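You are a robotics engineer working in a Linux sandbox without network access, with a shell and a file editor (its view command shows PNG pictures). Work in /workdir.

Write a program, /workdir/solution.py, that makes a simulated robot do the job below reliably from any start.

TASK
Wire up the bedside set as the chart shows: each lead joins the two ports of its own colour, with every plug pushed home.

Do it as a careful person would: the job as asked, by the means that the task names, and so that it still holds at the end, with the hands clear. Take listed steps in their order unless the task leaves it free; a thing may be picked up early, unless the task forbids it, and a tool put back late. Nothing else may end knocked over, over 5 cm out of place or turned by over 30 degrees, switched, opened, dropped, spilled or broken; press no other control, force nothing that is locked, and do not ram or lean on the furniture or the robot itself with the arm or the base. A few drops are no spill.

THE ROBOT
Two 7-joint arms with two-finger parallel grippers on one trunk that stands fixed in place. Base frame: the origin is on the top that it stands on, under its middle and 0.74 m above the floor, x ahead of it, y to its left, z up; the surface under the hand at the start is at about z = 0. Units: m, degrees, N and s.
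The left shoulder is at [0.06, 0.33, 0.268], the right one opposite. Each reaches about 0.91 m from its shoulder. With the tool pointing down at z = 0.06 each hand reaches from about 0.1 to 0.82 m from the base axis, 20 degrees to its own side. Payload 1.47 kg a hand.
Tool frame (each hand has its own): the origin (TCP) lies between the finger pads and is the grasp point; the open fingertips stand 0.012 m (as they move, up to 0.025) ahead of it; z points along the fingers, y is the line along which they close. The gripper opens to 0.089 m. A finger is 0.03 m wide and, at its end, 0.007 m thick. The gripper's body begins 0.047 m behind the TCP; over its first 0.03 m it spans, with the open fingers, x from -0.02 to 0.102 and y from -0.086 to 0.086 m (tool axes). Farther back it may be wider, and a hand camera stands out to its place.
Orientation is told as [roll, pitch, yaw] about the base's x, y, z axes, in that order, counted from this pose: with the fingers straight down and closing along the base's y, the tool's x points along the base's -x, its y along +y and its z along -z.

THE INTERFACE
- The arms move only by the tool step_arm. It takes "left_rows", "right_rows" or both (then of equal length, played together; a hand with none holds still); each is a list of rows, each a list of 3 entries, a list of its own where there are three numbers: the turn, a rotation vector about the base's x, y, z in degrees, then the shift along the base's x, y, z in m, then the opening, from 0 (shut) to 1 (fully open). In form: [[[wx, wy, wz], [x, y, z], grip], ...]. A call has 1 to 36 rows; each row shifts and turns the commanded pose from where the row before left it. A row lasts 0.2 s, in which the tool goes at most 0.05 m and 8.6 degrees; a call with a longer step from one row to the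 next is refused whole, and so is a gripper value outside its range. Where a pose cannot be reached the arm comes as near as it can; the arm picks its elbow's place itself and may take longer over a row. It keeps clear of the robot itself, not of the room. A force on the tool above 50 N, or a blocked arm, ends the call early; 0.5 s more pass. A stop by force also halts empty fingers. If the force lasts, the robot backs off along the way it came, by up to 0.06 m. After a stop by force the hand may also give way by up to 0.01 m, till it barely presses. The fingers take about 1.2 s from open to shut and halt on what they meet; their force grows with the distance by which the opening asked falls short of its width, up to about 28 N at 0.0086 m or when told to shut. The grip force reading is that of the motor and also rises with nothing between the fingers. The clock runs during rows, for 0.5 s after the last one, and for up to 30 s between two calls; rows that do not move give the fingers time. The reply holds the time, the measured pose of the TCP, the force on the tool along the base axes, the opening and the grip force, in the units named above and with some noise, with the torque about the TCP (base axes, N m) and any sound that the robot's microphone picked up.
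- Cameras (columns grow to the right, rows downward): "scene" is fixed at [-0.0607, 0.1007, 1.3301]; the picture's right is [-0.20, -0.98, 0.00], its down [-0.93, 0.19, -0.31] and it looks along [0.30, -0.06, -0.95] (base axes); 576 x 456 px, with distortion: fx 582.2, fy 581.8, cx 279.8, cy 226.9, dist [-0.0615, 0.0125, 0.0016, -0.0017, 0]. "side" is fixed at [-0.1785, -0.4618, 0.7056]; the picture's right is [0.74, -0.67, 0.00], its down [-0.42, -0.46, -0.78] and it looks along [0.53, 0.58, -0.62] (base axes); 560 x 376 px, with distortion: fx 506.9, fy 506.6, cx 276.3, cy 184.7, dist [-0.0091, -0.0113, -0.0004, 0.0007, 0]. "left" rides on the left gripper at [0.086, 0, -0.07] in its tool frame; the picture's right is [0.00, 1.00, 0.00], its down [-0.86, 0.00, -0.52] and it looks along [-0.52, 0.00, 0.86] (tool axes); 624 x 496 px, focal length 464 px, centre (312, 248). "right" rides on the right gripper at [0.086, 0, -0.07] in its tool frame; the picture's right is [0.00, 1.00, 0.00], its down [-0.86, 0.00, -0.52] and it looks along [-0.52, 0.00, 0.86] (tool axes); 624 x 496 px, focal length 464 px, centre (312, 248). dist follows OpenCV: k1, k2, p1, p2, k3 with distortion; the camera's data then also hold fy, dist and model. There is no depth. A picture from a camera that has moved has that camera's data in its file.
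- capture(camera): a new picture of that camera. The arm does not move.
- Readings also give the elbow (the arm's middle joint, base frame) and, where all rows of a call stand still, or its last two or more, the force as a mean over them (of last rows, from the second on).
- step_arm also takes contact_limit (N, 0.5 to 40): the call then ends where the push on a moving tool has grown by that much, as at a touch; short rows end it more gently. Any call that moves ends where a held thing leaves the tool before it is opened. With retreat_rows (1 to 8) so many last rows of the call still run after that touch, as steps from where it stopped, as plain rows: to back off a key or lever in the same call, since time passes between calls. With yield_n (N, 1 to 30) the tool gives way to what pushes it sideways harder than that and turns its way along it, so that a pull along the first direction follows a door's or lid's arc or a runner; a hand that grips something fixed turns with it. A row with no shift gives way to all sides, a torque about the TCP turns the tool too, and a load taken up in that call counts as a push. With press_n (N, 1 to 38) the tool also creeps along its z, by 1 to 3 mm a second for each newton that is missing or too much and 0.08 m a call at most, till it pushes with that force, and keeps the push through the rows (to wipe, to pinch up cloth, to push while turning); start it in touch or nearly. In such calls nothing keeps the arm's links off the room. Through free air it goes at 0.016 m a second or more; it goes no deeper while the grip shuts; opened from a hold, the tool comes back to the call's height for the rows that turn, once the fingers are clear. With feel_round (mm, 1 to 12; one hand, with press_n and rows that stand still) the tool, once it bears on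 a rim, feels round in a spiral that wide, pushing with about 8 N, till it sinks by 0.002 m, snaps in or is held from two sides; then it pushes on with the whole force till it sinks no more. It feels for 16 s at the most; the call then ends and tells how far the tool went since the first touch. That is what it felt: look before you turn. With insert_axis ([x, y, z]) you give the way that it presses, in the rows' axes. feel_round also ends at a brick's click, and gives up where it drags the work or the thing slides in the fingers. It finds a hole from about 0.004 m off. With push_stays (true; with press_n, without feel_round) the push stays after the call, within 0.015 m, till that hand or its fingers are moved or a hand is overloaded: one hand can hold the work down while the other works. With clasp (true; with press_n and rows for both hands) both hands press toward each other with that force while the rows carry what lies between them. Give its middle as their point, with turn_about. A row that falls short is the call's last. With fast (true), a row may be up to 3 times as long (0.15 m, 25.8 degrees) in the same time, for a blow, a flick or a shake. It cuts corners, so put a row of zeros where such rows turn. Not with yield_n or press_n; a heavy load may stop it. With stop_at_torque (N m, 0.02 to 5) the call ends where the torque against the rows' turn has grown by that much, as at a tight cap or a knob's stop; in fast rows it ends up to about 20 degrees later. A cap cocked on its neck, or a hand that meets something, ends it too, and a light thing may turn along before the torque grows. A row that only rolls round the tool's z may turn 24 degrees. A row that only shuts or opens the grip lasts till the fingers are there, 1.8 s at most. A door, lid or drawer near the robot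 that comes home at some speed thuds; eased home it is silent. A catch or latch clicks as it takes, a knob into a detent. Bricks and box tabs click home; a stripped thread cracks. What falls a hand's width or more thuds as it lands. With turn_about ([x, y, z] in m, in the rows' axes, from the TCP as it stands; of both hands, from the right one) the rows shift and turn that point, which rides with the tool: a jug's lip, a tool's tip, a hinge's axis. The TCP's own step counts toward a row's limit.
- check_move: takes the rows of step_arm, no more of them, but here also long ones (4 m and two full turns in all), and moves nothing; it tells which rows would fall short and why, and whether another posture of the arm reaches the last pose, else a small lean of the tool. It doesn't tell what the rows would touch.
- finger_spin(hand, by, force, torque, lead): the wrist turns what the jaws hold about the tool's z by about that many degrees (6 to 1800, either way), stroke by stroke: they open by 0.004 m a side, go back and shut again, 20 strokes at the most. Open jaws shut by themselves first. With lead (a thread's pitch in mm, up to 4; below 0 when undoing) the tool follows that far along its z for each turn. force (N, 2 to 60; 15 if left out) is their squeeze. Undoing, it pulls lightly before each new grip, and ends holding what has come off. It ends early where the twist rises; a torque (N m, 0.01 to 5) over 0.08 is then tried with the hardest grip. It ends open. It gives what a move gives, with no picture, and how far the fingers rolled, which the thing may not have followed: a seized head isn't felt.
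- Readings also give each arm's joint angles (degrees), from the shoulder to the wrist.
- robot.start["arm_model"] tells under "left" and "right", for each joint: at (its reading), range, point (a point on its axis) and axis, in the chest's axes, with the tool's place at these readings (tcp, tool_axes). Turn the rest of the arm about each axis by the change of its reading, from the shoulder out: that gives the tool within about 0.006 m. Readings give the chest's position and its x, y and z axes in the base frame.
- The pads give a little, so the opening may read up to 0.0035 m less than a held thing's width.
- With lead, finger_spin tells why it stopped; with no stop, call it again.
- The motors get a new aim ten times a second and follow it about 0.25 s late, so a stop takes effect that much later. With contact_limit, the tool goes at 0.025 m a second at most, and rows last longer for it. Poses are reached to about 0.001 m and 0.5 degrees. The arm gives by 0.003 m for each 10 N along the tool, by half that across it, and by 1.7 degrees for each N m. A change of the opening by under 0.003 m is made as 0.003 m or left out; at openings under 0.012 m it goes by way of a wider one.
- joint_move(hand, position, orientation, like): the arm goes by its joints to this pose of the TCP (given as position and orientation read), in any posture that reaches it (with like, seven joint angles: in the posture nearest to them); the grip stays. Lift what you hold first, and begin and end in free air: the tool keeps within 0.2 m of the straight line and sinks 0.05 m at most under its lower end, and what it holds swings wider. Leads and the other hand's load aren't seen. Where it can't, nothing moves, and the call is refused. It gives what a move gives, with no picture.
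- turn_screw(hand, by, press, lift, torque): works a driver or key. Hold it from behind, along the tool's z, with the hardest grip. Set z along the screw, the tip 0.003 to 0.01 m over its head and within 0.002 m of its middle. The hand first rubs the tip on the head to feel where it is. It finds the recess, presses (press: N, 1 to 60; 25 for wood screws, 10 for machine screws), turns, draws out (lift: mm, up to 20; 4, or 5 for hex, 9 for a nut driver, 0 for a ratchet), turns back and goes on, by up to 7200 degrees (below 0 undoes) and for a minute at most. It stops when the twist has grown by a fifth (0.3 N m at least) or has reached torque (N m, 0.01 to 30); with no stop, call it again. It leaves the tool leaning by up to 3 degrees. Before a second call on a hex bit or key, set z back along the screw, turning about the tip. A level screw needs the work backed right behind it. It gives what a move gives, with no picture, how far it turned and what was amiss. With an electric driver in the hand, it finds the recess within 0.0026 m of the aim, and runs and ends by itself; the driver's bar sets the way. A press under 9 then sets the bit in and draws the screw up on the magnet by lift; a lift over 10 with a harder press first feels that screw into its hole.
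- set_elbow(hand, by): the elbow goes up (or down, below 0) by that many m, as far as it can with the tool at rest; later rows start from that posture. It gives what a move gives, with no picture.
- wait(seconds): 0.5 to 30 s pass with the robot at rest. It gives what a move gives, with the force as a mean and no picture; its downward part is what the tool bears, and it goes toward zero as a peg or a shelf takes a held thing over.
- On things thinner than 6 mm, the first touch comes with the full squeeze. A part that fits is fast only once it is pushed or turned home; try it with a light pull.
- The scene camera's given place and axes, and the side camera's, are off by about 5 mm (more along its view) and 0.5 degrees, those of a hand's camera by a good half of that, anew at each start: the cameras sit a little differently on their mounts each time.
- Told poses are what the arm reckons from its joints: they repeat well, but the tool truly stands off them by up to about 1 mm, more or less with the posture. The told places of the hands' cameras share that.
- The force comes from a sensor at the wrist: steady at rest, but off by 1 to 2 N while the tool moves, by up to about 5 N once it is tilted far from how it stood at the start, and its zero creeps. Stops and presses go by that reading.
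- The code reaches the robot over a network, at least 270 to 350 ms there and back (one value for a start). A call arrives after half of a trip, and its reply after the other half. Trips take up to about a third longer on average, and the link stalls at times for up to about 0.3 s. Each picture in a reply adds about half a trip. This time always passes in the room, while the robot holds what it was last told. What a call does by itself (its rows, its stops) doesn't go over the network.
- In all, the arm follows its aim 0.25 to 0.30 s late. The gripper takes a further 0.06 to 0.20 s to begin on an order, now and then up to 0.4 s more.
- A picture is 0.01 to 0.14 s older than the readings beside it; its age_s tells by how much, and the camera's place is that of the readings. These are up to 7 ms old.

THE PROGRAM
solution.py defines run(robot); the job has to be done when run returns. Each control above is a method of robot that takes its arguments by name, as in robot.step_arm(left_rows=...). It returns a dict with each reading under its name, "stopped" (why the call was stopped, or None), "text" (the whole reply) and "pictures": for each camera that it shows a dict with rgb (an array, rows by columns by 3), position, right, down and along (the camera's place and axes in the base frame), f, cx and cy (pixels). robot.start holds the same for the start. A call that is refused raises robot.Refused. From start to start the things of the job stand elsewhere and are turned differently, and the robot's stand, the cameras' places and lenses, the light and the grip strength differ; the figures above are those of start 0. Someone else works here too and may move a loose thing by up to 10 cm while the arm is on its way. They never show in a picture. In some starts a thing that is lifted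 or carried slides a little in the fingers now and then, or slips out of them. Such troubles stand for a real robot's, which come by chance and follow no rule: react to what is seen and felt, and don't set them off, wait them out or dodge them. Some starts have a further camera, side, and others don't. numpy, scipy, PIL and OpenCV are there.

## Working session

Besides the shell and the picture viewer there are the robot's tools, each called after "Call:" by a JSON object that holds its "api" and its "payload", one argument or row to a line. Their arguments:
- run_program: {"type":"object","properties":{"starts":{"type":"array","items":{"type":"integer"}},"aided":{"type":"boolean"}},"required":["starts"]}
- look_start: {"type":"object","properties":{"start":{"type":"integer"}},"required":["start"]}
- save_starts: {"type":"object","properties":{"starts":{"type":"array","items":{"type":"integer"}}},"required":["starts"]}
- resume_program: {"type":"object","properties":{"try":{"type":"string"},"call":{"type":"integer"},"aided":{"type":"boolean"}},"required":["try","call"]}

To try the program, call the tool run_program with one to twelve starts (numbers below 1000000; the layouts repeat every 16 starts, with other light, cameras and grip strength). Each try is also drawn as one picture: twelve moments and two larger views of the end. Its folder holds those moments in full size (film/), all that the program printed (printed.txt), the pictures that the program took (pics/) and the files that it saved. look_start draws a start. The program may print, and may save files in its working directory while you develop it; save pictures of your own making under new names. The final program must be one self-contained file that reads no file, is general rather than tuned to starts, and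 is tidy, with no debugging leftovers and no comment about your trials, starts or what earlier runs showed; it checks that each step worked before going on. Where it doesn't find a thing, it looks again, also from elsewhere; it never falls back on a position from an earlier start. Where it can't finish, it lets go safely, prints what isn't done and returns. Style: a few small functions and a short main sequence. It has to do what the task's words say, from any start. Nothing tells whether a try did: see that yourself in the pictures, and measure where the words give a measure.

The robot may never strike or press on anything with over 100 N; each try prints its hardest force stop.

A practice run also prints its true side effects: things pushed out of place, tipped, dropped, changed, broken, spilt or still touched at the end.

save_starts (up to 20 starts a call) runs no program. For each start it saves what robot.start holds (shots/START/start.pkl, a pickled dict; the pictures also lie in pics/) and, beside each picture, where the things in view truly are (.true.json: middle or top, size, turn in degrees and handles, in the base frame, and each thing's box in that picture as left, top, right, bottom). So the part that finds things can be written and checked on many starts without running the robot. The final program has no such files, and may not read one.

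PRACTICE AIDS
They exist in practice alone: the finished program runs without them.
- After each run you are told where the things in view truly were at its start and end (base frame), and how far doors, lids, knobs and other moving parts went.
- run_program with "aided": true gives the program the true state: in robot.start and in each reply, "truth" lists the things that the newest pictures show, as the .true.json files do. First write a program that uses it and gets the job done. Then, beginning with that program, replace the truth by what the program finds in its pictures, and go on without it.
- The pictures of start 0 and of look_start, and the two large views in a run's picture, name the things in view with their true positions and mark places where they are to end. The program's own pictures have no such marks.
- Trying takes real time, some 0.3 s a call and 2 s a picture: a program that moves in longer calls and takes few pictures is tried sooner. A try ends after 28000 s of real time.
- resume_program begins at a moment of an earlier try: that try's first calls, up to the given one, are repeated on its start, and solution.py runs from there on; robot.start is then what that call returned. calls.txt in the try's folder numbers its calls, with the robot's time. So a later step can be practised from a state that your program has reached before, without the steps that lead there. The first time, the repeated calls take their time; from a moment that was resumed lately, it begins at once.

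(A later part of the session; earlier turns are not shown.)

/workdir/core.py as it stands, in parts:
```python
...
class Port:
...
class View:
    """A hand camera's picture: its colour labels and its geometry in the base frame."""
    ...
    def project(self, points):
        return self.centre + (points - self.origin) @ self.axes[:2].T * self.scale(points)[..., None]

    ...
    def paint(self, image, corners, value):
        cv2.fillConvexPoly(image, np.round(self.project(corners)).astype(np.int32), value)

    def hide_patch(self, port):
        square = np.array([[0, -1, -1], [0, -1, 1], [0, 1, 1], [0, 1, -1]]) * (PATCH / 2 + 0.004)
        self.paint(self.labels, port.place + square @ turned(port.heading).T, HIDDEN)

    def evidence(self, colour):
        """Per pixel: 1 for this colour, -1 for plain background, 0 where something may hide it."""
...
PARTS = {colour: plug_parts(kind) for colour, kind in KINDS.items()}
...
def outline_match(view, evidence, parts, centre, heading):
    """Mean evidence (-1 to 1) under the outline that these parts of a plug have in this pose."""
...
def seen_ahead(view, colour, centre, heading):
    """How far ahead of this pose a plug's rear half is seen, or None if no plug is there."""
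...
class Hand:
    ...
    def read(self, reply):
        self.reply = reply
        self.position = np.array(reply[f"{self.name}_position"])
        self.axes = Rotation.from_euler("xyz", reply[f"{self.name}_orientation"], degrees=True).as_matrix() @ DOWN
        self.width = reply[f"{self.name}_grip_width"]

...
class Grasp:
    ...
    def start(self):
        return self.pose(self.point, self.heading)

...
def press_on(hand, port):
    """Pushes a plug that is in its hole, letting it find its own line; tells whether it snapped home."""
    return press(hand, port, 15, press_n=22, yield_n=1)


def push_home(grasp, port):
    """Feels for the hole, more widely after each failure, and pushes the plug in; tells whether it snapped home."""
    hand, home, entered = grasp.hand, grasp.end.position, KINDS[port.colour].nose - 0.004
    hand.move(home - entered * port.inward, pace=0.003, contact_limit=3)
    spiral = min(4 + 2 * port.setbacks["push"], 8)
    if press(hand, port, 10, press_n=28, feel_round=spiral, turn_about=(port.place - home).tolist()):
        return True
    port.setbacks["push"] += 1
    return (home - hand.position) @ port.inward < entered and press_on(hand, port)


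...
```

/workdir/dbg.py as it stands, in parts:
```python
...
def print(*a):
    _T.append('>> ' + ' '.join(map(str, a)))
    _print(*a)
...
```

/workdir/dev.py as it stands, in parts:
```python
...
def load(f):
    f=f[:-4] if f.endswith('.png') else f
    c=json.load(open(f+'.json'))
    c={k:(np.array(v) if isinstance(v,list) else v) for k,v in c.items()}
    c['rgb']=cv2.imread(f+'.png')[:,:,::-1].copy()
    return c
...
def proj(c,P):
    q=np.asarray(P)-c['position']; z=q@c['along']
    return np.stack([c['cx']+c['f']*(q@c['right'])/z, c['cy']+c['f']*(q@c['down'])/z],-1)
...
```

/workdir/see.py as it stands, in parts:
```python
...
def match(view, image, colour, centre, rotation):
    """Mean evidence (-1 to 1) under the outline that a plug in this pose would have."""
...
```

```bash
cd /workdir; d=runs/041_start4805; ls $d $d/film | tr '\n' ' '; echo; grep -v -E "^[0-9]+ [0-9.]+ s (step_arm|joint_move|capture|check_move)$" $d/calls.txt | head; awk '{dt=$2-p; p=$2; printf "%s%s:%.1f ", $1, substr($4,1,2), dt}' $d/calls.txt | fold -w 220
```

```text
runs/041_start4805: calls.txt film film.png pics printed.txt solution.py  runs/041_start4805/film: 00_0s.png 01_25s.png 02_50s.png 03_82s.png 04_113s.png 05_146s.png 06_182s.png 07_227s.png 08_288s.png 09_385s.png 10_478s.png 11_567s.png 
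1jo:2.4 2jo:2.1 3ca:0.3 4jo:1.5 5ca:0.3 6jo:1.5 7ca:0.3 8jo:1.7 9ca:0.3 10jo:2.6 11jo:2.2 12ca:0.2 13jo:1.5 14ca:0.3 15jo:1.4 16ca:0.3 17jo:1.7 18ca:0.3 19jo:2.4 20jo:1.8 21ca:0.3 22ca:0.5 23jo:5.6 24jo:2.2 25ca:0.3 26st
:2.3 27jo:1.1 28ch:0.3 29st:1.6 30st:2.8 31st:3.0 32st:1.0 33st:1.4 34st:2.8 35st:1.0 36st:1.9 37ca:0.3 38st:2.0 39st:2.1 40st:3.9 41st:1.4 42st:2.4 43st:3.3 44st:2.0 45jo:1.5 46ca:0.3 47jo:1.8 48jo:2.0 49ca:0.3 50ca:0.5
 51jo:5.3 52jo:7.1 53ca:0.3 54st:2.3 55jo:7.2 56ch:0.3 57st:1.7 58st:2.8 59st:3.0 60st:1.0 61st:1.6 62st:2.7 63st:1.1 64st:2.8 65ca:0.3 66st:2.1 67st:2.1 68st:4.5 69st:1.4 70st:2.4 71st:3.3 72st:2.3 73jo:1.6 74ca:0.2 75j
o:1.9 76jo:2.0 77ca:0.3 78ca:0.5 79jo:4.7 80jo:2.1 81ca:0.3 82st:2.2 83jo:1.1 84ch:0.3 85st:1.7 86st:2.8 87st:3.0 88st:1.0 89st:1.6 90st:2.8 91st:1.0 92st:3.7 93ca:0.3 94st:2.0 95st:1.9 96st:4.3 97st:1.5 98st:2.4 99st:3.
3 100st:2.2 101jo:2.0 102ca:0.3 103jo:2.3 104jo:1.9 105ca:0.3 106ca:0.5 107jo:4.6 108jo:2.1 109ca:0.3 110st:2.1 111jo:1.1 112ch:0.3 113st:1.6 114st:2.8 115st:2.9 116st:1.0 117st:1.6 118st:2.8 119st:1.0 120st:3.8 121ca:0.
3 122st:2.0 123st:1.9 124st:3.5 125st:1.3 126st:2.4 127st:3.3 128st:2.0 129jo:1.5 130ca:0.3 131jo:2.0 132jo:2.0 133ca:0.3 134ca:0.4 135jo:3.9 136jo:7.1 137ca:0.3 138st:2.2 139jo:1.3 140ch:0.3 141st:1.6 142st:2.8 143st:3.
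0 144st:1.0 145st:1.4 146st:2.8 147st:1.8 148st:1.2 149ca:0.3 150st:2.1 151st:2.0 152st:7.1 153st:2.9 154st:1.3 155st:1.4 156st:2.4 157st:3.4 158st:1.8 159jo:7.4 160ca:0.3 161jo:1.2 162ca:0.3 163st:2.2 164jo:1.8 165st:5.
0 166st:1.4 167st:3.8 168st:1.6 169st:1.7 170st:4.3 171st:2.0 172jo:1.8 173ca:0.3 174jo:2.3 175jo:2.0 176ca:0.3 177ca:0.4 178jo:4.1 179jo:2.2 180ca:0.3 181st:2.3 182jo:1.1 183ch:0.3 184st:1.6 185st:2.8 186st:2.9 187st:1.
0 188st:1.6 189st:1.8 190st:1.4 191st:2.4 192st:3.5 193st:2.0 194jo:1.6 195ca:0.2 196jo:1.9 197jo:1.9 198ca:0.3 199ca:0.4 200jo:3.9 201jo:2.1 202ca:0.3 203st:2.3 204jo:1.0 205ch:0.3 206st:1.6 207st:2.8 208st:3.0 209st:1.
0 210st:1.7 211st:2.7 212st:1.0 213st:2.0 214ca:0.3 215st:2.1 216st:2.1 217st:5.6 218st:1.2 219st:2.4 220st:3.3 221st:2.0 222jo:2.9 223jo:2.8 224ca:0.3 225jo:2.6 226jo:1.9 227ca:0.3 228ca:0.5 229jo:3.0 230jo:7.1 231ca:0.
3 232st:3.0 233jo:1.7 234ch:0.3 235st:1.8 236st:2.8 237st:2.9 238st:1.0 239st:1.6 240st:2.8 241st:1.0 242st:2.0 243ca:0.3 244st:2.0 245st:2.1 246st:3.6 247st:1.4 248st:2.4 249st:3.4 250st:2.0 251jo:7.3 252ca:0.3 253jo:2.
4 254jo:2.6 255ca:0.3 256ca:0.5 257jo:3.0 258jo:2.1 259ca:0.3 260st:2.9 261jo:1.0 262ch:0.3 263st:1.6 264st:2.8 265st:3.1 266st:1.0 267st:1.6 268st:2.8 269st:1.0 270st:2.3 271ca:0.3 272st:2.0 273st:2.0 274st:3.9 275st:1.
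4 276st:2.4 277st:3.4 278st:2.0 279jo:1.5 280ca:0.2 281jo:2.4 282ca:0.3 283jo:1.3 284ca:0.3 285jo:2.3 286ca:0.3 287jo:1.3 288ca:0.3 289jo:1.3 290ca:0.3 291jo:2.4 292jo:2.9 293ca:0.3 294jo:2.2 295ca:0.3 296jo:2.5 297ca:0.
3 298jo:3.7 
```

```bash
cd /workdir; cat > solution.py <<'EOF'
def run(robot):
    print('\n'.join(x for x in robot.start['text'].split('\n') if not x.startswith(('left','chest','right_j','right_e','right j'))))
EOF
```

```text
(no output)
```

Call:
{"api": "resume_program", "payload": {
  "try": "041_start4805",
  "call": 153
}}

```text
start 4805: the program ran to its end; ended at 291 s after 0 calls; force stops 1, the hardest at 59 N; side effects: red lead b is still touched; picture: runs/042_start4805/film.png
truly, at the start (base frame, m): blue lead middle [0.245, 0.166, 0.002]; blue plug middle [0.367, 0.318, 0.007], turned -108.0 degrees; blue plug middle [0.346, -0.002, 0.007], turned -94.0 degrees; yellow lead middle [0.248, 0.155, 0.003]; yellow plug middle [0.338, 0.189, 0.007], turned -117.0 degrees; yellow plug middle [0.297, 0.073, 0.007], turned -101.0 degrees; green lead middle [0.264, -0.132, 0.003]; green plug middle [0.352, -0.11, 0.006], turned -125.0 degrees; green plug middle [0.309, -0.218, 0.006], turned -109.0 degrees; red lead middle [0.275, -0.185, 0.002]; red plug middle [0.355, -0.05, 0.006], turned -76.0 degrees; red plug middle [0.404, -0.28, 0.006], turned -69.0 degrees; wiring chart middle [0.632, -0.003, 0.15], turned -94.0 degrees; cordless handset middle [0.503, 0.362, 0.078], turned -90.0 degrees
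truly, at the end (base frame, m): blue lead middle [0.245, 0.166, 0.002]; blue plug middle [0.367, 0.318, 0.007], turned -108.0 degrees; blue plug middle [0.346, -0.002, 0.007], turned -94.0 degrees; yellow lead middle [0.34, 0.101, 0.026]; yellow plug middle [0.415, 0.16, 0.036], turned -90.0 degrees; yellow plug middle [0.415, 0.04, 0.036], turned -90.0 degrees; green lead middle [0.34, -0.168, 0.032]; green plug middle [0.416, -0.11, 0.036], turned -90.0 degrees; green plug middle [0.416, -0.225, 0.036], turned -90.0 degrees; red lead middle [0.276, -0.17, 0.008]; red plug middle [0.355, -0.049, 0.006], turned -82.0 degrees; red plug middle [0.41, -0.28, 0.034], turned -92.0 degrees; wiring chart middle [0.632, -0.003, 0.15], turned -94.0 degrees; cordless handset middle [0.503, 0.362, 0.078], turned -90.0 degrees
t: 290.9
right_position: [0.4127, -0.2794, 0.0544]
right_orientation: [-1.2, -1.2, -0.2]
right_ft_force: [-1.7, 0.2, 1.7]
right_mean force: [-17.99, 0.55, 3.26]
right_wrist_torque: [-0.05, -0.05, 0.03]
right_grip_width: 0.0116
right_grasp_force: 27.8
stops so far: 1, the hardest at 59 N
stopped in row 11 (right hand): the force on the tool passed its limit at 59 N (the readings are from after the stop); the commanded pose is now the measured one
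```

Call:
{"api": "resume_program", "payload": {
  "try": "041_start4805",
  "call": 152
}}

```text
start 4805: the program ran to its end; ended at 288 s after 0 calls; force stops 0; side effects: red lead b is still touched; picture: runs/043_start4805/film.png
truly, at the start (base frame, m): blue lead middle [0.245, 0.166, 0.002]; blue plug middle [0.367, 0.318, 0.007], turned -108.0 degrees; blue plug middle [0.346, -0.002, 0.007], turned -94.0 degrees; yellow lead middle [0.248, 0.155, 0.003]; yellow plug middle [0.338, 0.189, 0.007], turned -117.0 degrees; yellow plug middle [0.297, 0.073, 0.007], turned -101.0 degrees; green lead middle [0.264, -0.132, 0.003]; green plug middle [0.352, -0.11, 0.006], turned -125.0 degrees; green plug middle [0.309, -0.218, 0.006], turned -109.0 degrees; red lead middle [0.275, -0.185, 0.002]; red plug middle [0.355, -0.05, 0.006], turned -76.0 degrees; red plug middle [0.404, -0.28, 0.006], turned -69.0 degrees; wiring chart middle [0.632, -0.003, 0.15], turned -94.0 degrees; cordless handset middle [0.503, 0.362, 0.078], turned -90.0 degrees
truly, at the end (base frame, m): blue lead middle [0.245, 0.166, 0.002]; blue plug middle [0.367, 0.318, 0.007], turned -108.0 degrees; blue plug middle [0.346, -0.002, 0.007], turned -94.0 degrees; yellow lead middle [0.34, 0.101, 0.026]; yellow plug middle [0.415, 0.16, 0.036], turned -90.0 degrees; yellow plug middle [0.415, 0.04, 0.036], turned -90.0 degrees; green lead middle [0.34, -0.168, 0.032]; green plug middle [0.416, -0.11, 0.036], turned -90.0 degrees; green plug middle [0.416, -0.225, 0.036], turned -90.0 degrees; red lead middle [0.276, -0.17, 0.007]; red plug middle [0.355, -0.049, 0.006], turned -82.0 degrees; red plug middle [0.41, -0.279, 0.034], turned -94.0 degrees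; wiring chart middle [0.632, -0.003, 0.15], turned -94.0 degrees; cordless handset middle [0.503, 0.362, 0.078], turned -90.0 degrees
t: 288.0
right_position: [0.4098, -0.2791, 0.0549]
right_orientation: [-1.1, -4.3, -0.9]
right_ft_force: [0.0, 0.6, -0.6]
right_mean force: [-16.6, 1.06, 1.02]
right_wrist_torque: [0.02, 0.04, -0.03]
right_grip_width: 0.0116
right_grasp_force: 27.8
the right tool went since the first touch: [0.0127, 0.0011, -0.0018]
stopped in row 10 (right hand): it sank and bears again, or is held from two sides; the commanded pose is now the measured one
```

```bash
cd /workdir; python3 - <<'EOF'
import cv2
im=cv2.imread('runs/042_start4805/film.png'); print(im.shape)
cv2.imwrite('v/stop.png',im[-400:])
EOF
grep -h "press_on" runs/02[0-9]*/trace.txt runs/033*/trace.txt | cut -c1-215 | head -20
```

```text
(1000, 1280, 3)
204 t=397 l step_ press_on<push_home [0.4065,0.2963,0.0586] [-2.1,-1.3,-0.6] F[-22.9,-0.4,2.2] w0.016 elb0.355 j7=-171  ['heard: snap']
147 t=315 l step_ press_on<push_home [0.4073,0.0399,0.0586] [2.7,-5.,-3.] F[-22.,0.6,-0.3] w0.0117 elb0.264 j7=-130  ['heard: snap']
153 t=293 r step_ press_on<push_home [0.4053,-0.0616,0.0586] [2.6,-6.8,-0.8] F[-21.7,0.9,-0.5] w0.0115 elb-0.277 j4=142 j7=-134  ['heard: snap']
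69 t=126 r step_ press_on<push_home [0.4108,-0.0605,0.0575] [-1.2,-0.7,1.4] F[-18.7,-0.2,1.] w0.0115 elb-0.271 j4=134 j7=-139  ['heard: snap']
305 t=606 r step_ press_on<push_home [0.3619,-0.1099,0.0567] [-0.6,-1.2,0.7] F[-20.5,0.9,0.4] w0.0115 elb-0.296 j4=149 j7=-142  ['heard: snap']
206 t=393 r step_ press_on<push_home [0.4078,-0.2805,0.059] [0.8,-4.2,-0.6] F[-22.1,-0.7,1.8] w0.0115 elb-0.275 j4=156 j7=172  ['heard: snap']
235 t=460 r step_ press_on<push_home [0.4088,-0.0602,0.0586] [-1.3,-0.7,1.] F[-20.,0.4,1.5] w0.0115 elb-0.265 j4=134 j7=-140  ['heard: snap']
69 t=121 r step_ press_on<push_home [0.4088,-0.225,0.0582] [-0.1,-0.9,0.4] F[-21.,0.3,1.] w0.0116 elb-0.317 j4=151 j7=-163  ['heard: snap']
41 t=67 r step_ press_on<push_home [0.4072,-0.1103,0.0589] [0.,-1.6,1.] F[-21.3,-0.2,1.2] w0.0115 elb-0.287 j4=142 j7=-146  ['heard: snap']
338 t=693 r step_ press_on<push_again [0.4069,-0.2242,0.0563] [-0.9,-2.5,-0.5] F[-20.3,0.6,1.1] w0.012 elb-0.317 j4=153 j7=-159  
154 t=304 r step_ press_on<push_home [0.4122,-0.009,0.0574] [-0.5,-3.1,0.7] F[-20.5,-0.5,2.2] w0.0 elb-0.248 j4=129 j7=-131  
157 t=294 r step_ press_on<push_home [0.4047,-0.06,0.0621] [-1.1,-0.4,1.7] F[-19.6,-0.1,0.8] w0.0115 elb-0.271 j4=135 j7=-140  
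175 t=327 r step_ press_on<push_again [0.4061,-0.0603,0.0558] [0.,-4.,0.9] F[-21.6,-0.2,0.5] w0.0115 elb-0.268 j4=138 j7=-138  ['heard: snap']
282 t=549 r step_ press_on<push_home [0.4066,-0.2799,0.0594] [-0.2,-4.,0.5] F[-22.8,1.3,0.9] w0.0115 elb-0.338 j4=157 j7=-167  ['heard: snap']
53 t=95 l step_ press_on<push_again [0.4061,0.0409,0.053] [-0.3,-4.4,-0.3] F[-20.9,-0.2,0.4] w0.016 elb0.262 j4=136 j7=-134  
66 t=123 l step_ press_on<push_again [0.4062,0.0405,0.0527] [0.7,-4.6,-0.2] F[-21.5,-0.7,1.3] w0.016 elb0.260 j4=135 j7=-132  
80 t=154 l step_ press_on<push_again [0.4063,0.0404,0.0522] [0.6,-4.6,-0.1] F[-21.3,-0.7,1.2] w0.016 elb0.260 j4=135 j7=-132  
95 t=186 l step_ press_on<push_again [0.4066,0.0408,0.0524] [0.,-4.1,-0.4] F[-21.4,0.7,3.1] w0.016 elb0.261 j4=135 j7=-134  
447 t=933 l step_ press_on<push_again [0.4057,0.0406,0.0536] [0.5,-4.1,-0.3] F[-21.2,0.6,0.9] w0.016 elb0.261 j4=135 j7=-133  
460 t=962 l step_ press_on<push_again [0.4062,0.0404,0.0532] [0.8,-4.,-0.4] F[-21.2,0.4,1.4] w0.016 elb0.260 j4=135 j7=-132  
```

View /workdir/v/stop.png

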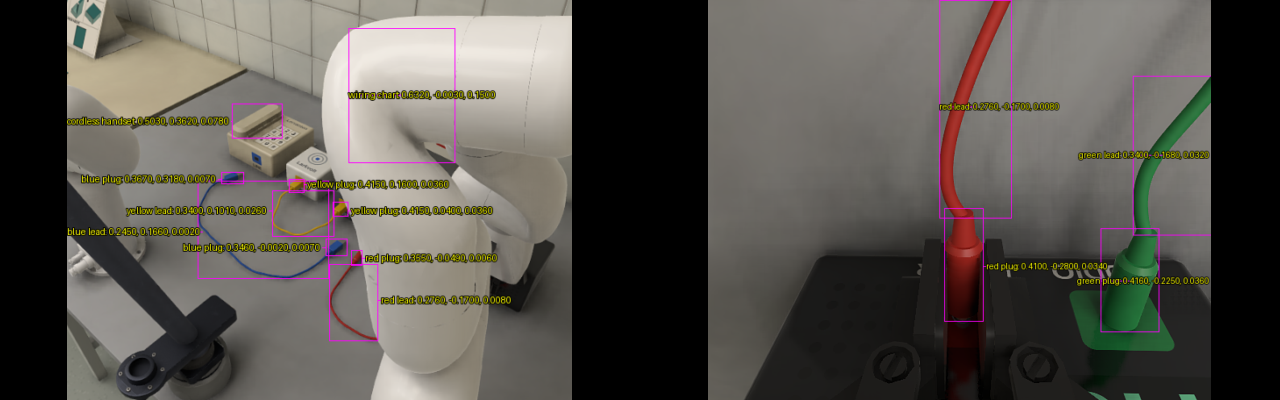

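```bash
cd /workdir; cp core.py solution.py; python3 - <<'EOF'
import glob,re
for f in sorted(glob.glob('runs/02[0-9]*/trace.txt')+glob.glob('runs/03*/trace.txt')):
    L=open(f).read().split('\n'); end=None
    for i,l in enumerate(L):
        m=re.match(r'## aim_again Grasp.*end\[([\d.]+),',l)
        if m: end=float(m[1])
        if 'press_on<push_home' in l and end:
            p=lambda s:[float(x) for x in re.search(r'\[([-\d.,]+)\]',s)[1].split(',')]
            print(f.split('/')[1],'before %+.1f after %+.1f'%(1000*(p(L[i-1])[0]-end),1000*(p(l)[0]-end)),'snap' in l,re.search(r' w(\S+)',l)[1])
import numpy as np
X=[]
for f in sorted(glob.glob('runs/02[5-9]*/trace.txt')+glob.glob('runs/03*/trace.txt')):
    end=None
    for l in open(f):
        m=re.match(r'## aim_again Grasp.*end\[([\d.]+),',l)
        if m: end=float(m[1])
        if 'push_home<deliver' in l and 'snap' in l and end: X.append(1000*(float(re.search(r'\[([-\d.]+),',l)[1])-end))
print(len(X),np.percentile(X,[0,10,50,90,99,100]).round(1))
EOF
```

```text
021_start49 before -2.4 after +3.9 True 0.016
021_start59 before -2.9 after +2.2 True 0.0117
023_start67 before +0.5 after +4.6 True 0.0115
023_start68 before -2.3 after +4.6 True 0.0115
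023_start71 before +2.5 after +7.7 True 0.0115
025_start73 before -0.5 after +5.6 True 0.0115
025_start73 before -3.6 after +3.3 True 0.0115
026_start100 before -1.5 after +5.2 True 0.0116
026_start101 before -2.1 after +3.7 True 0.0115
026_start97 before -3.2 after +8.4 False 0.0
026_start98 before -3.8 after -1.1 False 0.0115
026_start98 before -2.0 after +2.8 True 0.0115
027_start110 before -1.1 after +6.0 True 0.0115
027_start127 before -3.7 after +3.0 True 0.0116
028_start102 before -5.6 after -5.5 False 0.016
028_start102 before -6.5 after -6.3 False 0.0116
028_start99 before -6.0 after -5.7 False 0.0119
029_start99 before -4.5 after -4.3 False 0.0122
032_start1608 before -3.2 after +1.8 True 0.0116
134 [-4.8  0.4  2.2  5.   7.6  7.8]
```

```bash
cd /workdir; python3 - <<'EOF'
s=open('core.py').read()
old='''    return (home - hand.position) @ port.inward < entered and press_on(hand, port)
'''
new='''    to_go = (home - hand.position) @ port.inward  # below zero where the fingers have slid toward the device
    return -0.003 < to_go < entered and press_on(hand, port)
'''
assert old in s; open('core.py','w').write(s.replace(old,new))
EOF
awk 'length>120' core.py; python3 -c "import core"; cp core.py solution.py; cp core.py core_v9.py; grep -n -A12 "^def push_home" solution.py
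```

```text
838:def push_home(grasp, port):
839-    """Feels for the hole, more widely after each failure, and pushes the plug in; tells whether it snapped home."""
840-    hand, home, entered = grasp.hand, grasp.end.position, KINDS[port.colour].nose - 0.004
841-    hand.move(home - entered * port.inward, pace=0.003, contact_limit=3)
842-    spiral = min(4 + 2 * port.setbacks["push"], 8)
843-    if press(hand, port, 10, press_n=28, feel_round=spiral, turn_about=(port.place - home).tolist()):
844-        return True
845-    port.setbacks["push"] += 1
846-    to_go = (home - hand.position) @ port.inward  # below zero where the fingers have slid toward the device
847-    return -0.003 < to_go < entered and press_on(hand, port)
848-
849-
850-def take_back(grasp, port):
```

Call:
{"api": "run_program", "payload": {
  "starts": [4805,4808,4809,4810,4811,4812,4813,4814,4815]
}}

```text
start 4805: the program ran to its end; ended at 489 s after 260 calls; force stops 0; side effects: none; picture: runs/044_start4805/film.png
truly, at the start (base frame, m): blue lead middle [0.245, 0.166, 0.002]; blue plug middle [0.367, 0.318, 0.007], turned -108.0 degrees; blue plug middle [0.346, -0.002, 0.007], turned -94.0 degrees; yellow lead middle [0.248, 0.155, 0.003]; yellow plug middle [0.338, 0.189, 0.007], turned -117.0 degrees; yellow plug middle [0.297, 0.073, 0.007], turned -101.0 degrees; green lead middle [0.264, -0.132, 0.003]; green plug middle [0.352, -0.11, 0.006], turned -125.0 degrees; green plug middle [0.309, -0.218, 0.006], turned -109.0 degrees; red lead middle [0.275, -0.185, 0.002]; red plug middle [0.355, -0.05, 0.006], turned -76.0 degrees; red plug middle [0.404, -0.28, 0.006], turned -69.0 degrees; wiring chart middle [0.632, -0.003, 0.15], turned -94.0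 degrees; cordless handset middle [0.503, 0.362, 0.078], turned -90.0 degrees
truly, at the end (base frame, m): blue lead middle [0.298, 0.136, 0.014]; blue plug middle [0.415, 0.295, 0.036], turned -90.0 degrees; blue plug middle [0.416, -0.01, 0.036], turned -90.0 degrees; yellow lead middle [0.34, 0.101, 0.026]; yellow plug middle [0.415, 0.16, 0.036], turned -90.0 degrees; yellow plug middle [0.415, 0.04, 0.036], turned -90.0 degrees; green lead middle [0.339, -0.168, 0.032]; green plug middle [0.416, -0.11, 0.036], turned -90.0 degrees; green plug middle [0.416, -0.225, 0.036], turned -90.0 degrees; red lead middle [0.306, -0.165, 0.014]; red plug middle [0.414, -0.06, 0.036], turned -90.0 degrees; red plug middle [0.414, -0.28, 0.035], turned -91.0 degrees; cordless handset middle [0.503, 0.362, 0.078], turned -90.0 degrees
All plugs are home.

start 4808: the program ran to its end; ended at 512 s after 264 calls; force stops 0; side effects: none; picture: runs/044_start4808/film.png
truly, at the start (base frame, m): blue lead middle [0.201, 0.151, 0.002]; blue plug middle [0.328, 0.298, 0.007], turned -110.0 degrees; blue plug middle [0.296, -0.02, 0.007], turned -96.0 degrees; yellow lead middle [0.234, 0.065, 0.003]; yellow plug middle [0.28, 0.149, 0.007], turned -77.0 degrees; yellow plug middle [0.324, 0.033, 0.007], turned -61.0 degrees; green lead middle [0.319, -0.142, 0.003]; green plug middle [0.403, -0.1, 0.006], turned -111.0 degrees; green plug middle [0.377, -0.216, 0.006], turned -94.0 degrees; red lead middle [0.215, -0.193, 0.002]; red plug middle [0.325, -0.08, 0.006], turned -93.0 degrees; red plug middle [0.313, -0.316, 0.006], turned -79.0 degrees; wiring chart middle [0.644, -0.091, 0.15], turned -84.0 degrees; cordless handset middle [0.503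, 0.362, 0.078], turned -90.0 degrees
truly, at the end (base frame, m): blue lead middle [0.298, 0.136, 0.014]; blue plug middle [0.415, 0.295, 0.036], turned -90.0 degrees; blue plug middle [0.416, -0.01, 0.036], turned -90.0 degrees; yellow lead middle [0.34, 0.1, 0.027]; yellow plug middle [0.415, 0.16, 0.036], turned -90.0 degrees; yellow plug middle [0.415, 0.04, 0.036], turned -90.0 degrees; green lead middle [0.34, -0.169, 0.026]; green plug middle [0.416, -0.11, 0.036], turned -90.0 degrees; green plug middle [0.416, -0.225, 0.036], turned -89.0 degrees; red lead middle [0.306, -0.161, 0.015]; red plug middle [0.414, -0.06, 0.036], turned -90.0 degrees; red plug middle [0.414, -0.28, 0.036], turned -90.0 degrees; cordless handset middle [0.503, 0.362, 0.078], turned -90.0 degrees
All plugs are home.

start 4809: the program ran to its end; ended at 537 s after 275 calls; force stops 1, the hardest at 50 N; side effects: none; picture: runs/044_start4809/film.png
truly, at the start (base frame, m): blue lead middle [0.203, 0.148, 0.002]; blue plug middle [0.32, 0.304, 0.007], turned -106.0 degrees; blue plug middle [0.31, -0.016, 0.007], turned -92.0 degrees; yellow lead middle [0.291, 0.117, 0.003]; yellow plug middle [0.341, 0.198, 0.007], turned -80.0 degrees; yellow plug middle [0.38, 0.081, 0.007], turned -64.0 degrees; green lead middle [0.3, -0.138, 0.003]; green plug middle [0.394, -0.126, 0.006], turned -130.0 degrees; green plug middle [0.331, -0.227, 0.006], turned -114.0 degrees; red lead middle [0.213, -0.22, 0.002]; red plug middle [0.265, -0.071, 0.006], turned -68.0 degrees; red plug middle [0.355, -0.289, 0.006], turned -54.0 degrees; cordless handset middle [0.503, 0.362, 0.078], turned -90.0 degrees; wiring chart middle [0.727, -0.067, 0.15],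 turned -91.0 degrees
truly, at the end (base frame, m): blue lead middle [0.298, 0.136, 0.014]; blue plug middle [0.415, 0.295, 0.036], turned -90.0 degrees; blue plug middle [0.416, -0.01, 0.036], turned -90.0 degrees; yellow lead middle [0.34, 0.1, 0.025]; yellow plug middle [0.415, 0.16, 0.036], turned -90.0 degrees; yellow plug middle [0.415, 0.04, 0.036], turned -90.0 degrees; green lead middle [0.34, -0.169, 0.026]; green plug middle [0.416, -0.11, 0.036], turned -90.0 degrees; green plug middle [0.416, -0.225, 0.036], turned -90.0 degrees; red lead middle [0.306, -0.166, 0.014]; red plug middle [0.414, -0.06, 0.035], turned -90.0 degrees; red plug middle [0.414, -0.28, 0.036], turned -90.0 degrees; cordless handset middle [0.503, 0.362, 0.078], turned -90.0 degrees
A red plug looks short of home and is pushed again.
All plugs are home.

start 4810: the program ran to its end; ended at 514 s after 262 calls; force stops 0; side effects: none; picture: runs/044_start4810/film.png
truly, at the start (base frame, m): blue lead middle [0.211, 0.273, 0.002]; blue plug middle [0.347, 0.412, 0.007], turned -113.0 degrees; blue plug middle [0.295, 0.097, 0.007], turned -99.0 degrees; yellow lead middle [0.311, 0.273, 0.003]; yellow plug middle [0.404, 0.291, 0.007], turned -127.0 degrees; yellow plug middle [0.345, 0.183, 0.007], turned -111.0 degrees; green lead middle [0.243, -0.119, 0.003]; green plug middle [0.269, -0.028, 0.006], turned -63.0 degrees; green plug middle [0.337, -0.126, 0.006], turned -47.0 degrees; red lead middle [0.215, -0.113, 0.002]; red plug middle [0.282, 0.03, 0.006], turned -74.0 degrees; red plug middle [0.348, -0.196, 0.006], turned -60.0 degrees; wiring chart middle [0.634, 0.109, 0.15], turned -95.0 degrees; cordless handset middle [0.503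, 0.462, 0.078], turned -90.0 degrees
truly, at the end (base frame, m): blue lead middle [0.298, 0.236, 0.014]; blue plug middle [0.415, 0.395, 0.036], turned -90.0 degrees; blue plug middle [0.415, 0.09, 0.036], turned -90.0 degrees; yellow lead middle [0.34, 0.2, 0.026]; yellow plug middle [0.415, 0.26, 0.036], turned -90.0 degrees; yellow plug middle [0.415, 0.14, 0.036], turned -90.0 degrees; green lead middle [0.339, -0.068, 0.032]; green plug middle [0.416, -0.01, 0.036], turned -90.0 degrees; green plug middle [0.416, -0.125, 0.036], turned -90.0 degrees; red lead middle [0.307, -0.062, 0.014]; red plug middle [0.414, 0.04, 0.035], turned -90.0 degrees; red plug middle [0.414, -0.18, 0.035], turned -90.0 degrees; cordless handset middle [0.503, 0.462, 0.078], turned -90.0 degrees
All plugs are home.

start 4811: the program ran to its end; ended at 827 s after 402 calls; force stops 0; side effects: none; picture: runs/044_start4811/film.png
truly, at the start (base frame, m): blue lead middle [0.187, 0.239, 0.003]; blue plug middle [0.296, 0.401, 0.007], turned -103.0 degrees; blue plug middle [0.299, 0.07, 0.008], turned -96.0 degrees; yellow lead middle [0.264, 0.253, 0.003]; yellow plug middle [0.346, 0.303, 0.007], turned -107.0 degrees; yellow plug middle [0.327, 0.181, 0.007], turned -91.0 degrees; green lead middle [0.251, -0.06, 0.004]; green plug middle [0.337, -0.022, 0.006], turned -113.0 degrees; green plug middle [0.306, -0.136, 0.006], turned -97.0 degrees; red lead middle [0.286, -0.021, 0.002]; red plug middle [0.373, 0.111, 0.006], turned -82.0 degrees; red plug middle [0.406, -0.122, 0.006], turned -68.0 degrees; wiring chart middle [0.624, 0.204, 0.15], turned -97.0 degrees; cordless handset middle [0.503, 0.462, 0.078], turned -90.0 degrees
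truly, at the end (base frame, m): blue lead middle [0.299, 0.234, 0.014]; blue plug middle [0.415, 0.395, 0.036], turned -90.0 degrees; blue plug middle [0.416, 0.09, 0.036], turned -90.0 degrees; yellow lead middle [0.34, 0.2, 0.027]; yellow plug middle [0.416, 0.26, 0.036], turned -90.0 degrees; yellow plug middle [0.415, 0.14, 0.036], turned -90.0 degrees; green lead middle [0.34, -0.067, 0.03]; green plug middle [0.416, -0.01, 0.036], turned -90.0 degrees; green plug middle [0.416, -0.125, 0.036], turned -90.0 degrees; red lead middle [0.308, -0.059, 0.016]; red plug middle [0.414, 0.04, 0.036], turned -91.0 degrees; red plug middle [0.414, -0.18, 0.037], turned -90.0 degrees; cordless handset middle [0.503, 0.462, 0.078], turned -90.0 degrees
A red plug looks short of home and is pushed again.
All plugs are home.

start 4812: the program ran to its end; ended at 597 s after 304 calls; force stops 0; side effects: none; picture: runs/044_start4812/film.png
truly, at the start (base frame, m): blue lead middle [0.257, 0.133, 0.002]; blue plug middle [0.354, 0.301, 0.007], turned -99.0 degrees; blue plug middle [0.383, -0.018, 0.007], turned -86.0 degrees; yellow lead middle [0.258, 0.093, 0.003]; yellow plug middle [0.333, 0.152, 0.007], turned -100.0 degrees; yellow plug middle [0.329, 0.029, 0.007], turned -84.0 degrees; green lead middle [0.237, -0.18, 0.003]; green plug middle [0.294, -0.105, 0.006], turned -84.0 degrees; green plug middle [0.323, -0.22, 0.006], turned -68.0 degrees; red lead middle [0.253, -0.119, 0.002]; red plug middle [0.406, -0.076, 0.006], turned -122.0 degrees; red plug middle [0.278, -0.274, 0.006], turned -109.0 degrees; cordless handset middle [0.503, 0.362, 0.078], turned -90.0 degrees; wiring chart middle [0.686, -0.083, 0.15], turned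 -91.0 degrees
truly, at the end (base frame, m): blue lead middle [0.298, 0.135, 0.014]; blue plug middle [0.415, 0.295, 0.036], turned -90.0 degrees; blue plug middle [0.415, -0.01, 0.036], turned -90.0 degrees; yellow lead middle [0.34, 0.1, 0.027]; yellow plug middle [0.415, 0.16, 0.036], turned -90.0 degrees; yellow plug middle [0.416, 0.04, 0.036], turned -90.0 degrees; green lead middle [0.34, -0.169, 0.025]; green plug middle [0.416, -0.11, 0.036], turned -90.0 degrees; green plug middle [0.416, -0.225, 0.036], turned -90.0 degrees; red lead middle [0.306, -0.164, 0.014]; red plug middle [0.413, -0.06, 0.035], turned -90.0 degrees; red plug middle [0.414, -0.28, 0.036], turned -90.0 degrees; cordless handset middle [0.503, 0.362, 0.078], turned -90.0 degrees
All plugs are home.

start 4813: the program ran to its end; ended at 583 s after 284 calls; force stops 0; side effects: none; picture: runs/044_start4813/film.png
truly, at the start (base frame, m): blue lead middle [0.137, 0.125, 0.002]; blue plug middle [0.296, 0.236, 0.007], turned -124.0 degrees; blue plug middle [0.185, -0.064, 0.007], turned -110.0 degrees; yellow lead middle [0.291, 0.114, 0.003]; yellow plug middle [0.387, 0.121, 0.007], turned -134.0 degrees; yellow plug middle [0.314, 0.021, 0.007], turned -118.0 degrees; green lead middle [0.269, -0.182, 0.003]; green plug middle [0.325, -0.106, 0.006], turned -84.0 degrees; green plug middle [0.354, -0.221, 0.006], turned -68.0 degrees; red lead middle [0.225, -0.174, 0.002]; red plug middle [0.263, -0.055, 0.006], turned -78.0 degrees; red plug middle [0.313, -0.285, 0.006], turned -64.0 degrees; wiring chart middle [0.629, 0.052, 0.15], turned -98.0 degrees; cordless handset middle [0.503, 0.362, 0.078], turned -90.0 degrees
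truly, at the end (base frame, m): blue lead middle [0.298, 0.136, 0.014]; blue plug middle [0.415, 0.295, 0.036], turned -90.0 degrees; blue plug middle [0.416, -0.01, 0.036], turned -90.0 degrees; yellow lead middle [0.34, 0.1, 0.027]; yellow plug middle [0.415, 0.16, 0.036], turned -90.0 degrees; yellow plug middle [0.415, 0.04, 0.036], turned -90.0 degrees; green lead middle [0.34, -0.169, 0.026]; green plug middle [0.416, -0.11, 0.036], turned -90.0 degrees; green plug middle [0.416, -0.225, 0.036], turned -90.0 degrees; red lead middle [0.344, -0.161, 0.017]; red plug middle [0.414, -0.06, 0.035], turned -89.0 degrees; red plug middle [0.414, -0.28, 0.036], turned -90.0 degrees; cordless handset middle [0.503, 0.362, 0.078], turned -90.0 degrees
All plugs are home.

start 4814: the program ran to its end; ended at 567 s after 287 calls; force stops 0; side effects: none; picture: runs/044_start4814/film.png
truly, at the start (base frame, m): blue lead middle [0.166, 0.129, 0.002]; blue plug middle [0.269, 0.294, 0.007], turned -101.0 degrees; blue plug middle [0.285, -0.026, 0.007], turned -87.0 degrees; yellow lead middle [0.316, 0.076, 0.003]; yellow plug middle [0.401, 0.121, 0.007], turned -110.0 degrees; yellow plug middle [0.375, 0.0, 0.007], turned -94.0 degrees; green lead middle [0.276, -0.156, 0.003]; green plug middle [0.364, -0.123, 0.006], turned -117.0 degrees; green plug middle [0.327, -0.236, 0.006], turned -101.0 degrees; red lead middle [0.247, -0.177, 0.002]; red plug middle [0.352, -0.059, 0.006], turned -90.0 degrees; red plug middle [0.352, -0.295, 0.006], turned -76.0 degrees; wiring chart middle [0.606, -0.051, 0.15], turned -89.0 degrees; cordless handset middle [0.503, 0.362, 0.078], turned -90.0 degrees
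truly, at the end (base frame, m): blue lead middle [0.299, 0.133, 0.014]; blue plug middle [0.416, 0.295, 0.036], turned -90.0 degrees; blue plug middle [0.416, -0.01, 0.036], turned -90.0 degrees; yellow lead middle [0.34, 0.101, 0.026]; yellow plug middle [0.416, 0.16, 0.036], turned -90.0 degrees; yellow plug middle [0.416, 0.04, 0.036], turned -90.0 degrees; green lead middle [0.339, -0.168, 0.033]; green plug middle [0.416, -0.11, 0.036], turned -90.0 degrees; green plug middle [0.416, -0.225, 0.036], turned -90.0 degrees; red lead middle [0.306, -0.166, 0.016]; red plug middle [0.413, -0.06, 0.037], turned -88.0 degrees; red plug middle [0.414, -0.28, 0.036], turned -89.0 degrees; cordless handset middle [0.503, 0.362, 0.078], turned -90.0 degrees
All plugs are home.

start 4815: the program ran to its end; ended at 890 s after 440 calls; force stops 0; side effects: none; picture: runs/044_start4815/film.png
truly, at the start (base frame, m): blue lead middle [0.188, 0.158, 0.002]; blue plug middle [0.341, 0.278, 0.007], turned -121.0 degrees; blue plug middle [0.247, -0.028, 0.007], turned -107.0 degrees; yellow lead middle [0.286, 0.135, 0.003]; yellow plug middle [0.369, 0.183, 0.007], turned -108.0 degrees; yellow plug middle [0.347, 0.061, 0.007], turned -92.0 degrees; green lead middle [0.296, -0.197, 0.004]; green plug middle [0.352, -0.139, 0.006], turned -93.0 degrees; green plug middle [0.38, -0.21, 0.006], turned -52.0 degrees; red lead middle [0.305, -0.267, 0.002]; red plug middle [0.404, -0.142, 0.006], turned -82.0 degrees; red plug middle [0.417, -0.378, 0.006], turned -74.0 degrees; wiring chart middle [0.671, 0.023, 0.15], turned -91.0 degrees; cordless handset middle [0.503, 0.362, 0.078], turned -90.0 degrees
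truly, at the end (base frame, m): blue lead middle [0.298, 0.136, 0.014]; blue plug middle [0.415, 0.295, 0.036], turned -90.0 degrees; blue plug middle [0.416, -0.01, 0.036], turned -90.0 degrees; yellow lead middle [0.34, 0.101, 0.027]; yellow plug middle [0.415, 0.16, 0.036], turned -90.0 degrees; yellow plug middle [0.415, 0.04, 0.036], turned -90.0 degrees; green lead middle [0.34, -0.169, 0.027]; green plug middle [0.416, -0.11, 0.036], turned -90.0 degrees; green plug middle [0.416, -0.225, 0.036], turned -90.0 degrees; red lead middle [0.327, -0.17, 0.017]; red plug middle [0.411, -0.059, 0.036], turned -93.0 degrees; red plug middle [0.414, -0.28, 0.036], turned -89.0 degrees; cordless handset middle [0.503, 0.362, 0.078], turned -90.0 degrees
A green plug could not be gripped.
A green plug could not be gripped.
A green plug could not be gripped.
A green plug could not be gripped.
All plugs are home.
```

```bash
cd /workdir; cat > t_4815.py <<'EOF'
import glob,cv2,numpy as np,sys,os
from dev import *; from core import *
d=sys.argv[1]; y=float(sys.argv[2])
fs=sorted(glob.glob(f'{d}/pics/*_left.png')+glob.glob(f'{d}/pics/*_right.png'))
row=[]
for f in fs[10:]:
    c=load(f)
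    if not (0.15<c['position'][2]<0.3): continue
    P=np.array([0.418,y,0.036]); u,v=proj(c,P).astype(int)
    if not(60<u<560 and 60<v<430) or abs(c['position'][1]-y)>0.075: continue
    im=c['rgb'][v-55:v+55,u-40:u+40][::-1,::-1,::-1]
    im=cv2.resize(im,None,fx=2,fy=2,interpolation=cv2.INTER_CUBIC); im=np.clip(im*(100/np.median(im)),0,255).astype(np.uint8)
    view=View(c); port=Port('red',np.array([0.4285,y,0.036]),0); view.hide_patch(port); r=seen_ahead(view,'red',port.seat,0)
    cv2.putText(im,os.path.basename(f)[:5]+(' %.1f'%(1000*r) if r is not None else ''),(2,14),0,0.5,(255,255,0),1); row.append(im)
    print(os.path.basename(f),c['position'],r)
while len(row)%8: row.append(row[0]*0)
cv2.imwrite('v/p.png',np.vstack([np.hstack(row[i:i+8]) for i in range(0,len(row),8)]))
EOF
python3 t_4815.py runs/044_start4815 -0.06
```

```text
187_right.png [ 0.3348 -0.0602  0.2539] -0.0029999999999999905
257_right.png [0.1431 0.0026 0.2179] -0.010624999999999997
280_right.png [ 0.3331 -0.0101  0.2535] -0.00287499999999999
287_right.png [ 0.2623 -0.1091  0.2176] -0.00249999999999999
305_right.png [ 0.334  -0.1106  0.2534] -0.003999999999999991
313_left.png [ 0.2633 -0.1098  0.216 ] -0.001249999999999989
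339_right.png [ 0.3337 -0.1105  0.2531] -0.00349999999999999
346_right.png [ 0.2763 -0.1108  0.2303] -0.0026249999999999898
363_right.png [ 0.2788 -0.1104  0.2833] -0.004999999999999992
365_right.png [ 0.2648 -0.1173  0.2174] -0.004266666666666657
389_left.png [ 0.2699 -0.1172  0.2291] -0.0021249999999999893
408_right.png [ 0.2684 -0.1131  0.2301] -0.0052499999999999925
425_right.png [ 0.2789 -0.1103  0.2836] -0.005124999999999992
428_left.png [ 0.2653 -0.1042  0.2287] -0.001999999999999989
454_right.png [ 0.2513 -0.1184  0.2175] 0.002875000000000015
476_right.png [ 0.3337 -0.1103  0.2539] 0.0027500000000000146
482_right.png [ 0.334  -0.1106  0.2537] 0.003000000000000015
484_right.png [ 0.3338 -0.0606  0.2536] 0.0021250000000000145
486_right.png [ 0.3335 -0.0103  0.2536] 0.0017500000000000141
```

View /workdir/v/p.png

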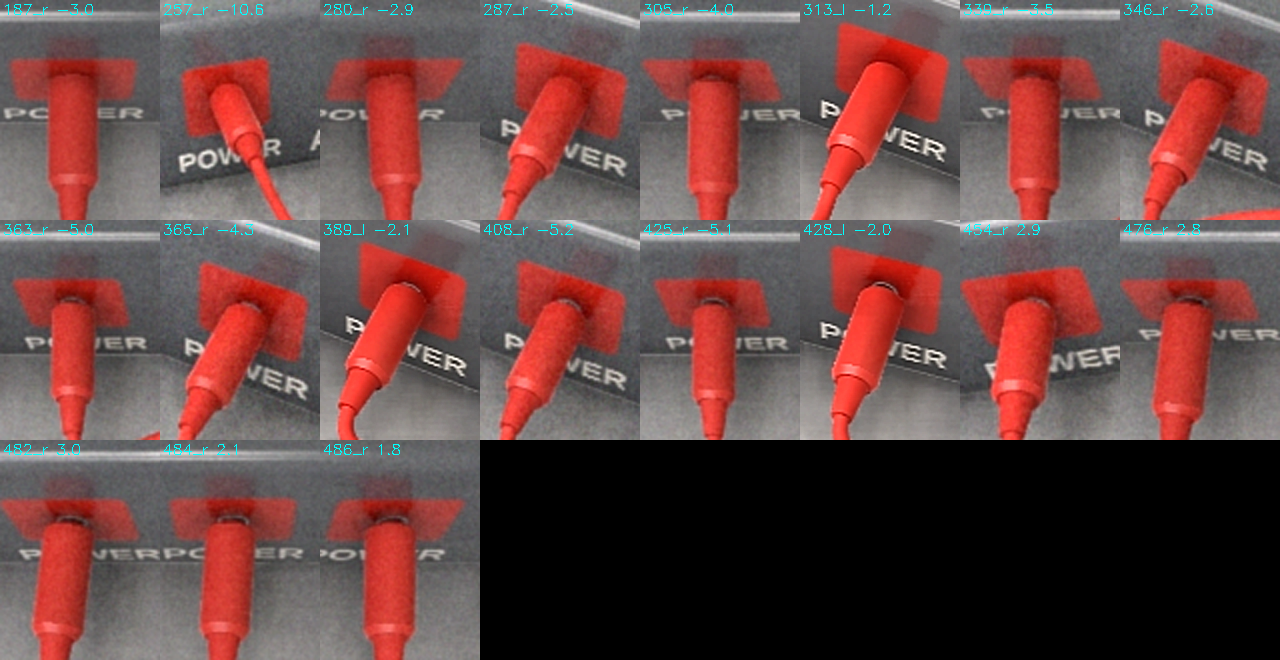

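```bash
cd /workdir; cat > t_ov.py <<'EOF'
import glob,cv2,numpy as np,sys,os
from dev import *; from core import *
row=[]
for f in ('187_right','484_right'):
    c=load(f'runs/044_start4815/pics/{f}.png'); view=View(c); port=Port('red',np.array([0.4285,-0.06,0.036]),0); view.hide_patch(port)
    ev=view.evidence('red'); front=np.array([[0,-1,0],[0,1,0],[2,1,0],[2,-1,0]])*0.03; view.paint(ev,port.seat+front,0)
    offs=np.arange(-0.014,0.008,0.001); print(f,np.round([outline_match(view,ev,PARTS['red'],port.seat+[o,0,0],0) for o in offs],2))
    u,v=proj(c,[0.405,-0.06,0.036]).astype(int); sl=np.s_[v-90:v+90,u-70:u+70]
    im=c['rgb'][:,:,::-1].copy(); e=cv2.cvtColor(((ev+1)*127).astype(np.uint8),cv2.COLOR_GRAY2BGR)
    for part in PARTS['red']: cv2.polylines(e,[cv2.convexHull(np.round(view.project(port.seat+part)).astype(np.int32))],True,(0,0,255))
    row+= [im[sl][::-1,::-1],e[sl][::-1,::-1]]
cv2.imwrite('v/p.png',cv2.resize(np.hstack(row),None,fx=2,fy=2))
EOF
python3 t_ov.py
```

```text
187_right [0.35 0.36 0.37 0.38 0.39 0.4  0.41 0.42 0.43 0.43 0.43 0.44 0.44 0.43
 0.42 0.41 0.4  0.38 0.37 0.35 0.33 0.31]
484_right [0.24 0.23 0.22 0.22 0.23 0.23 0.23 0.24 0.25 0.26 0.27 0.27 0.27 0.28
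 0.28 0.28 0.28 0.28 0.28 0.28 0.27 0.26]
```

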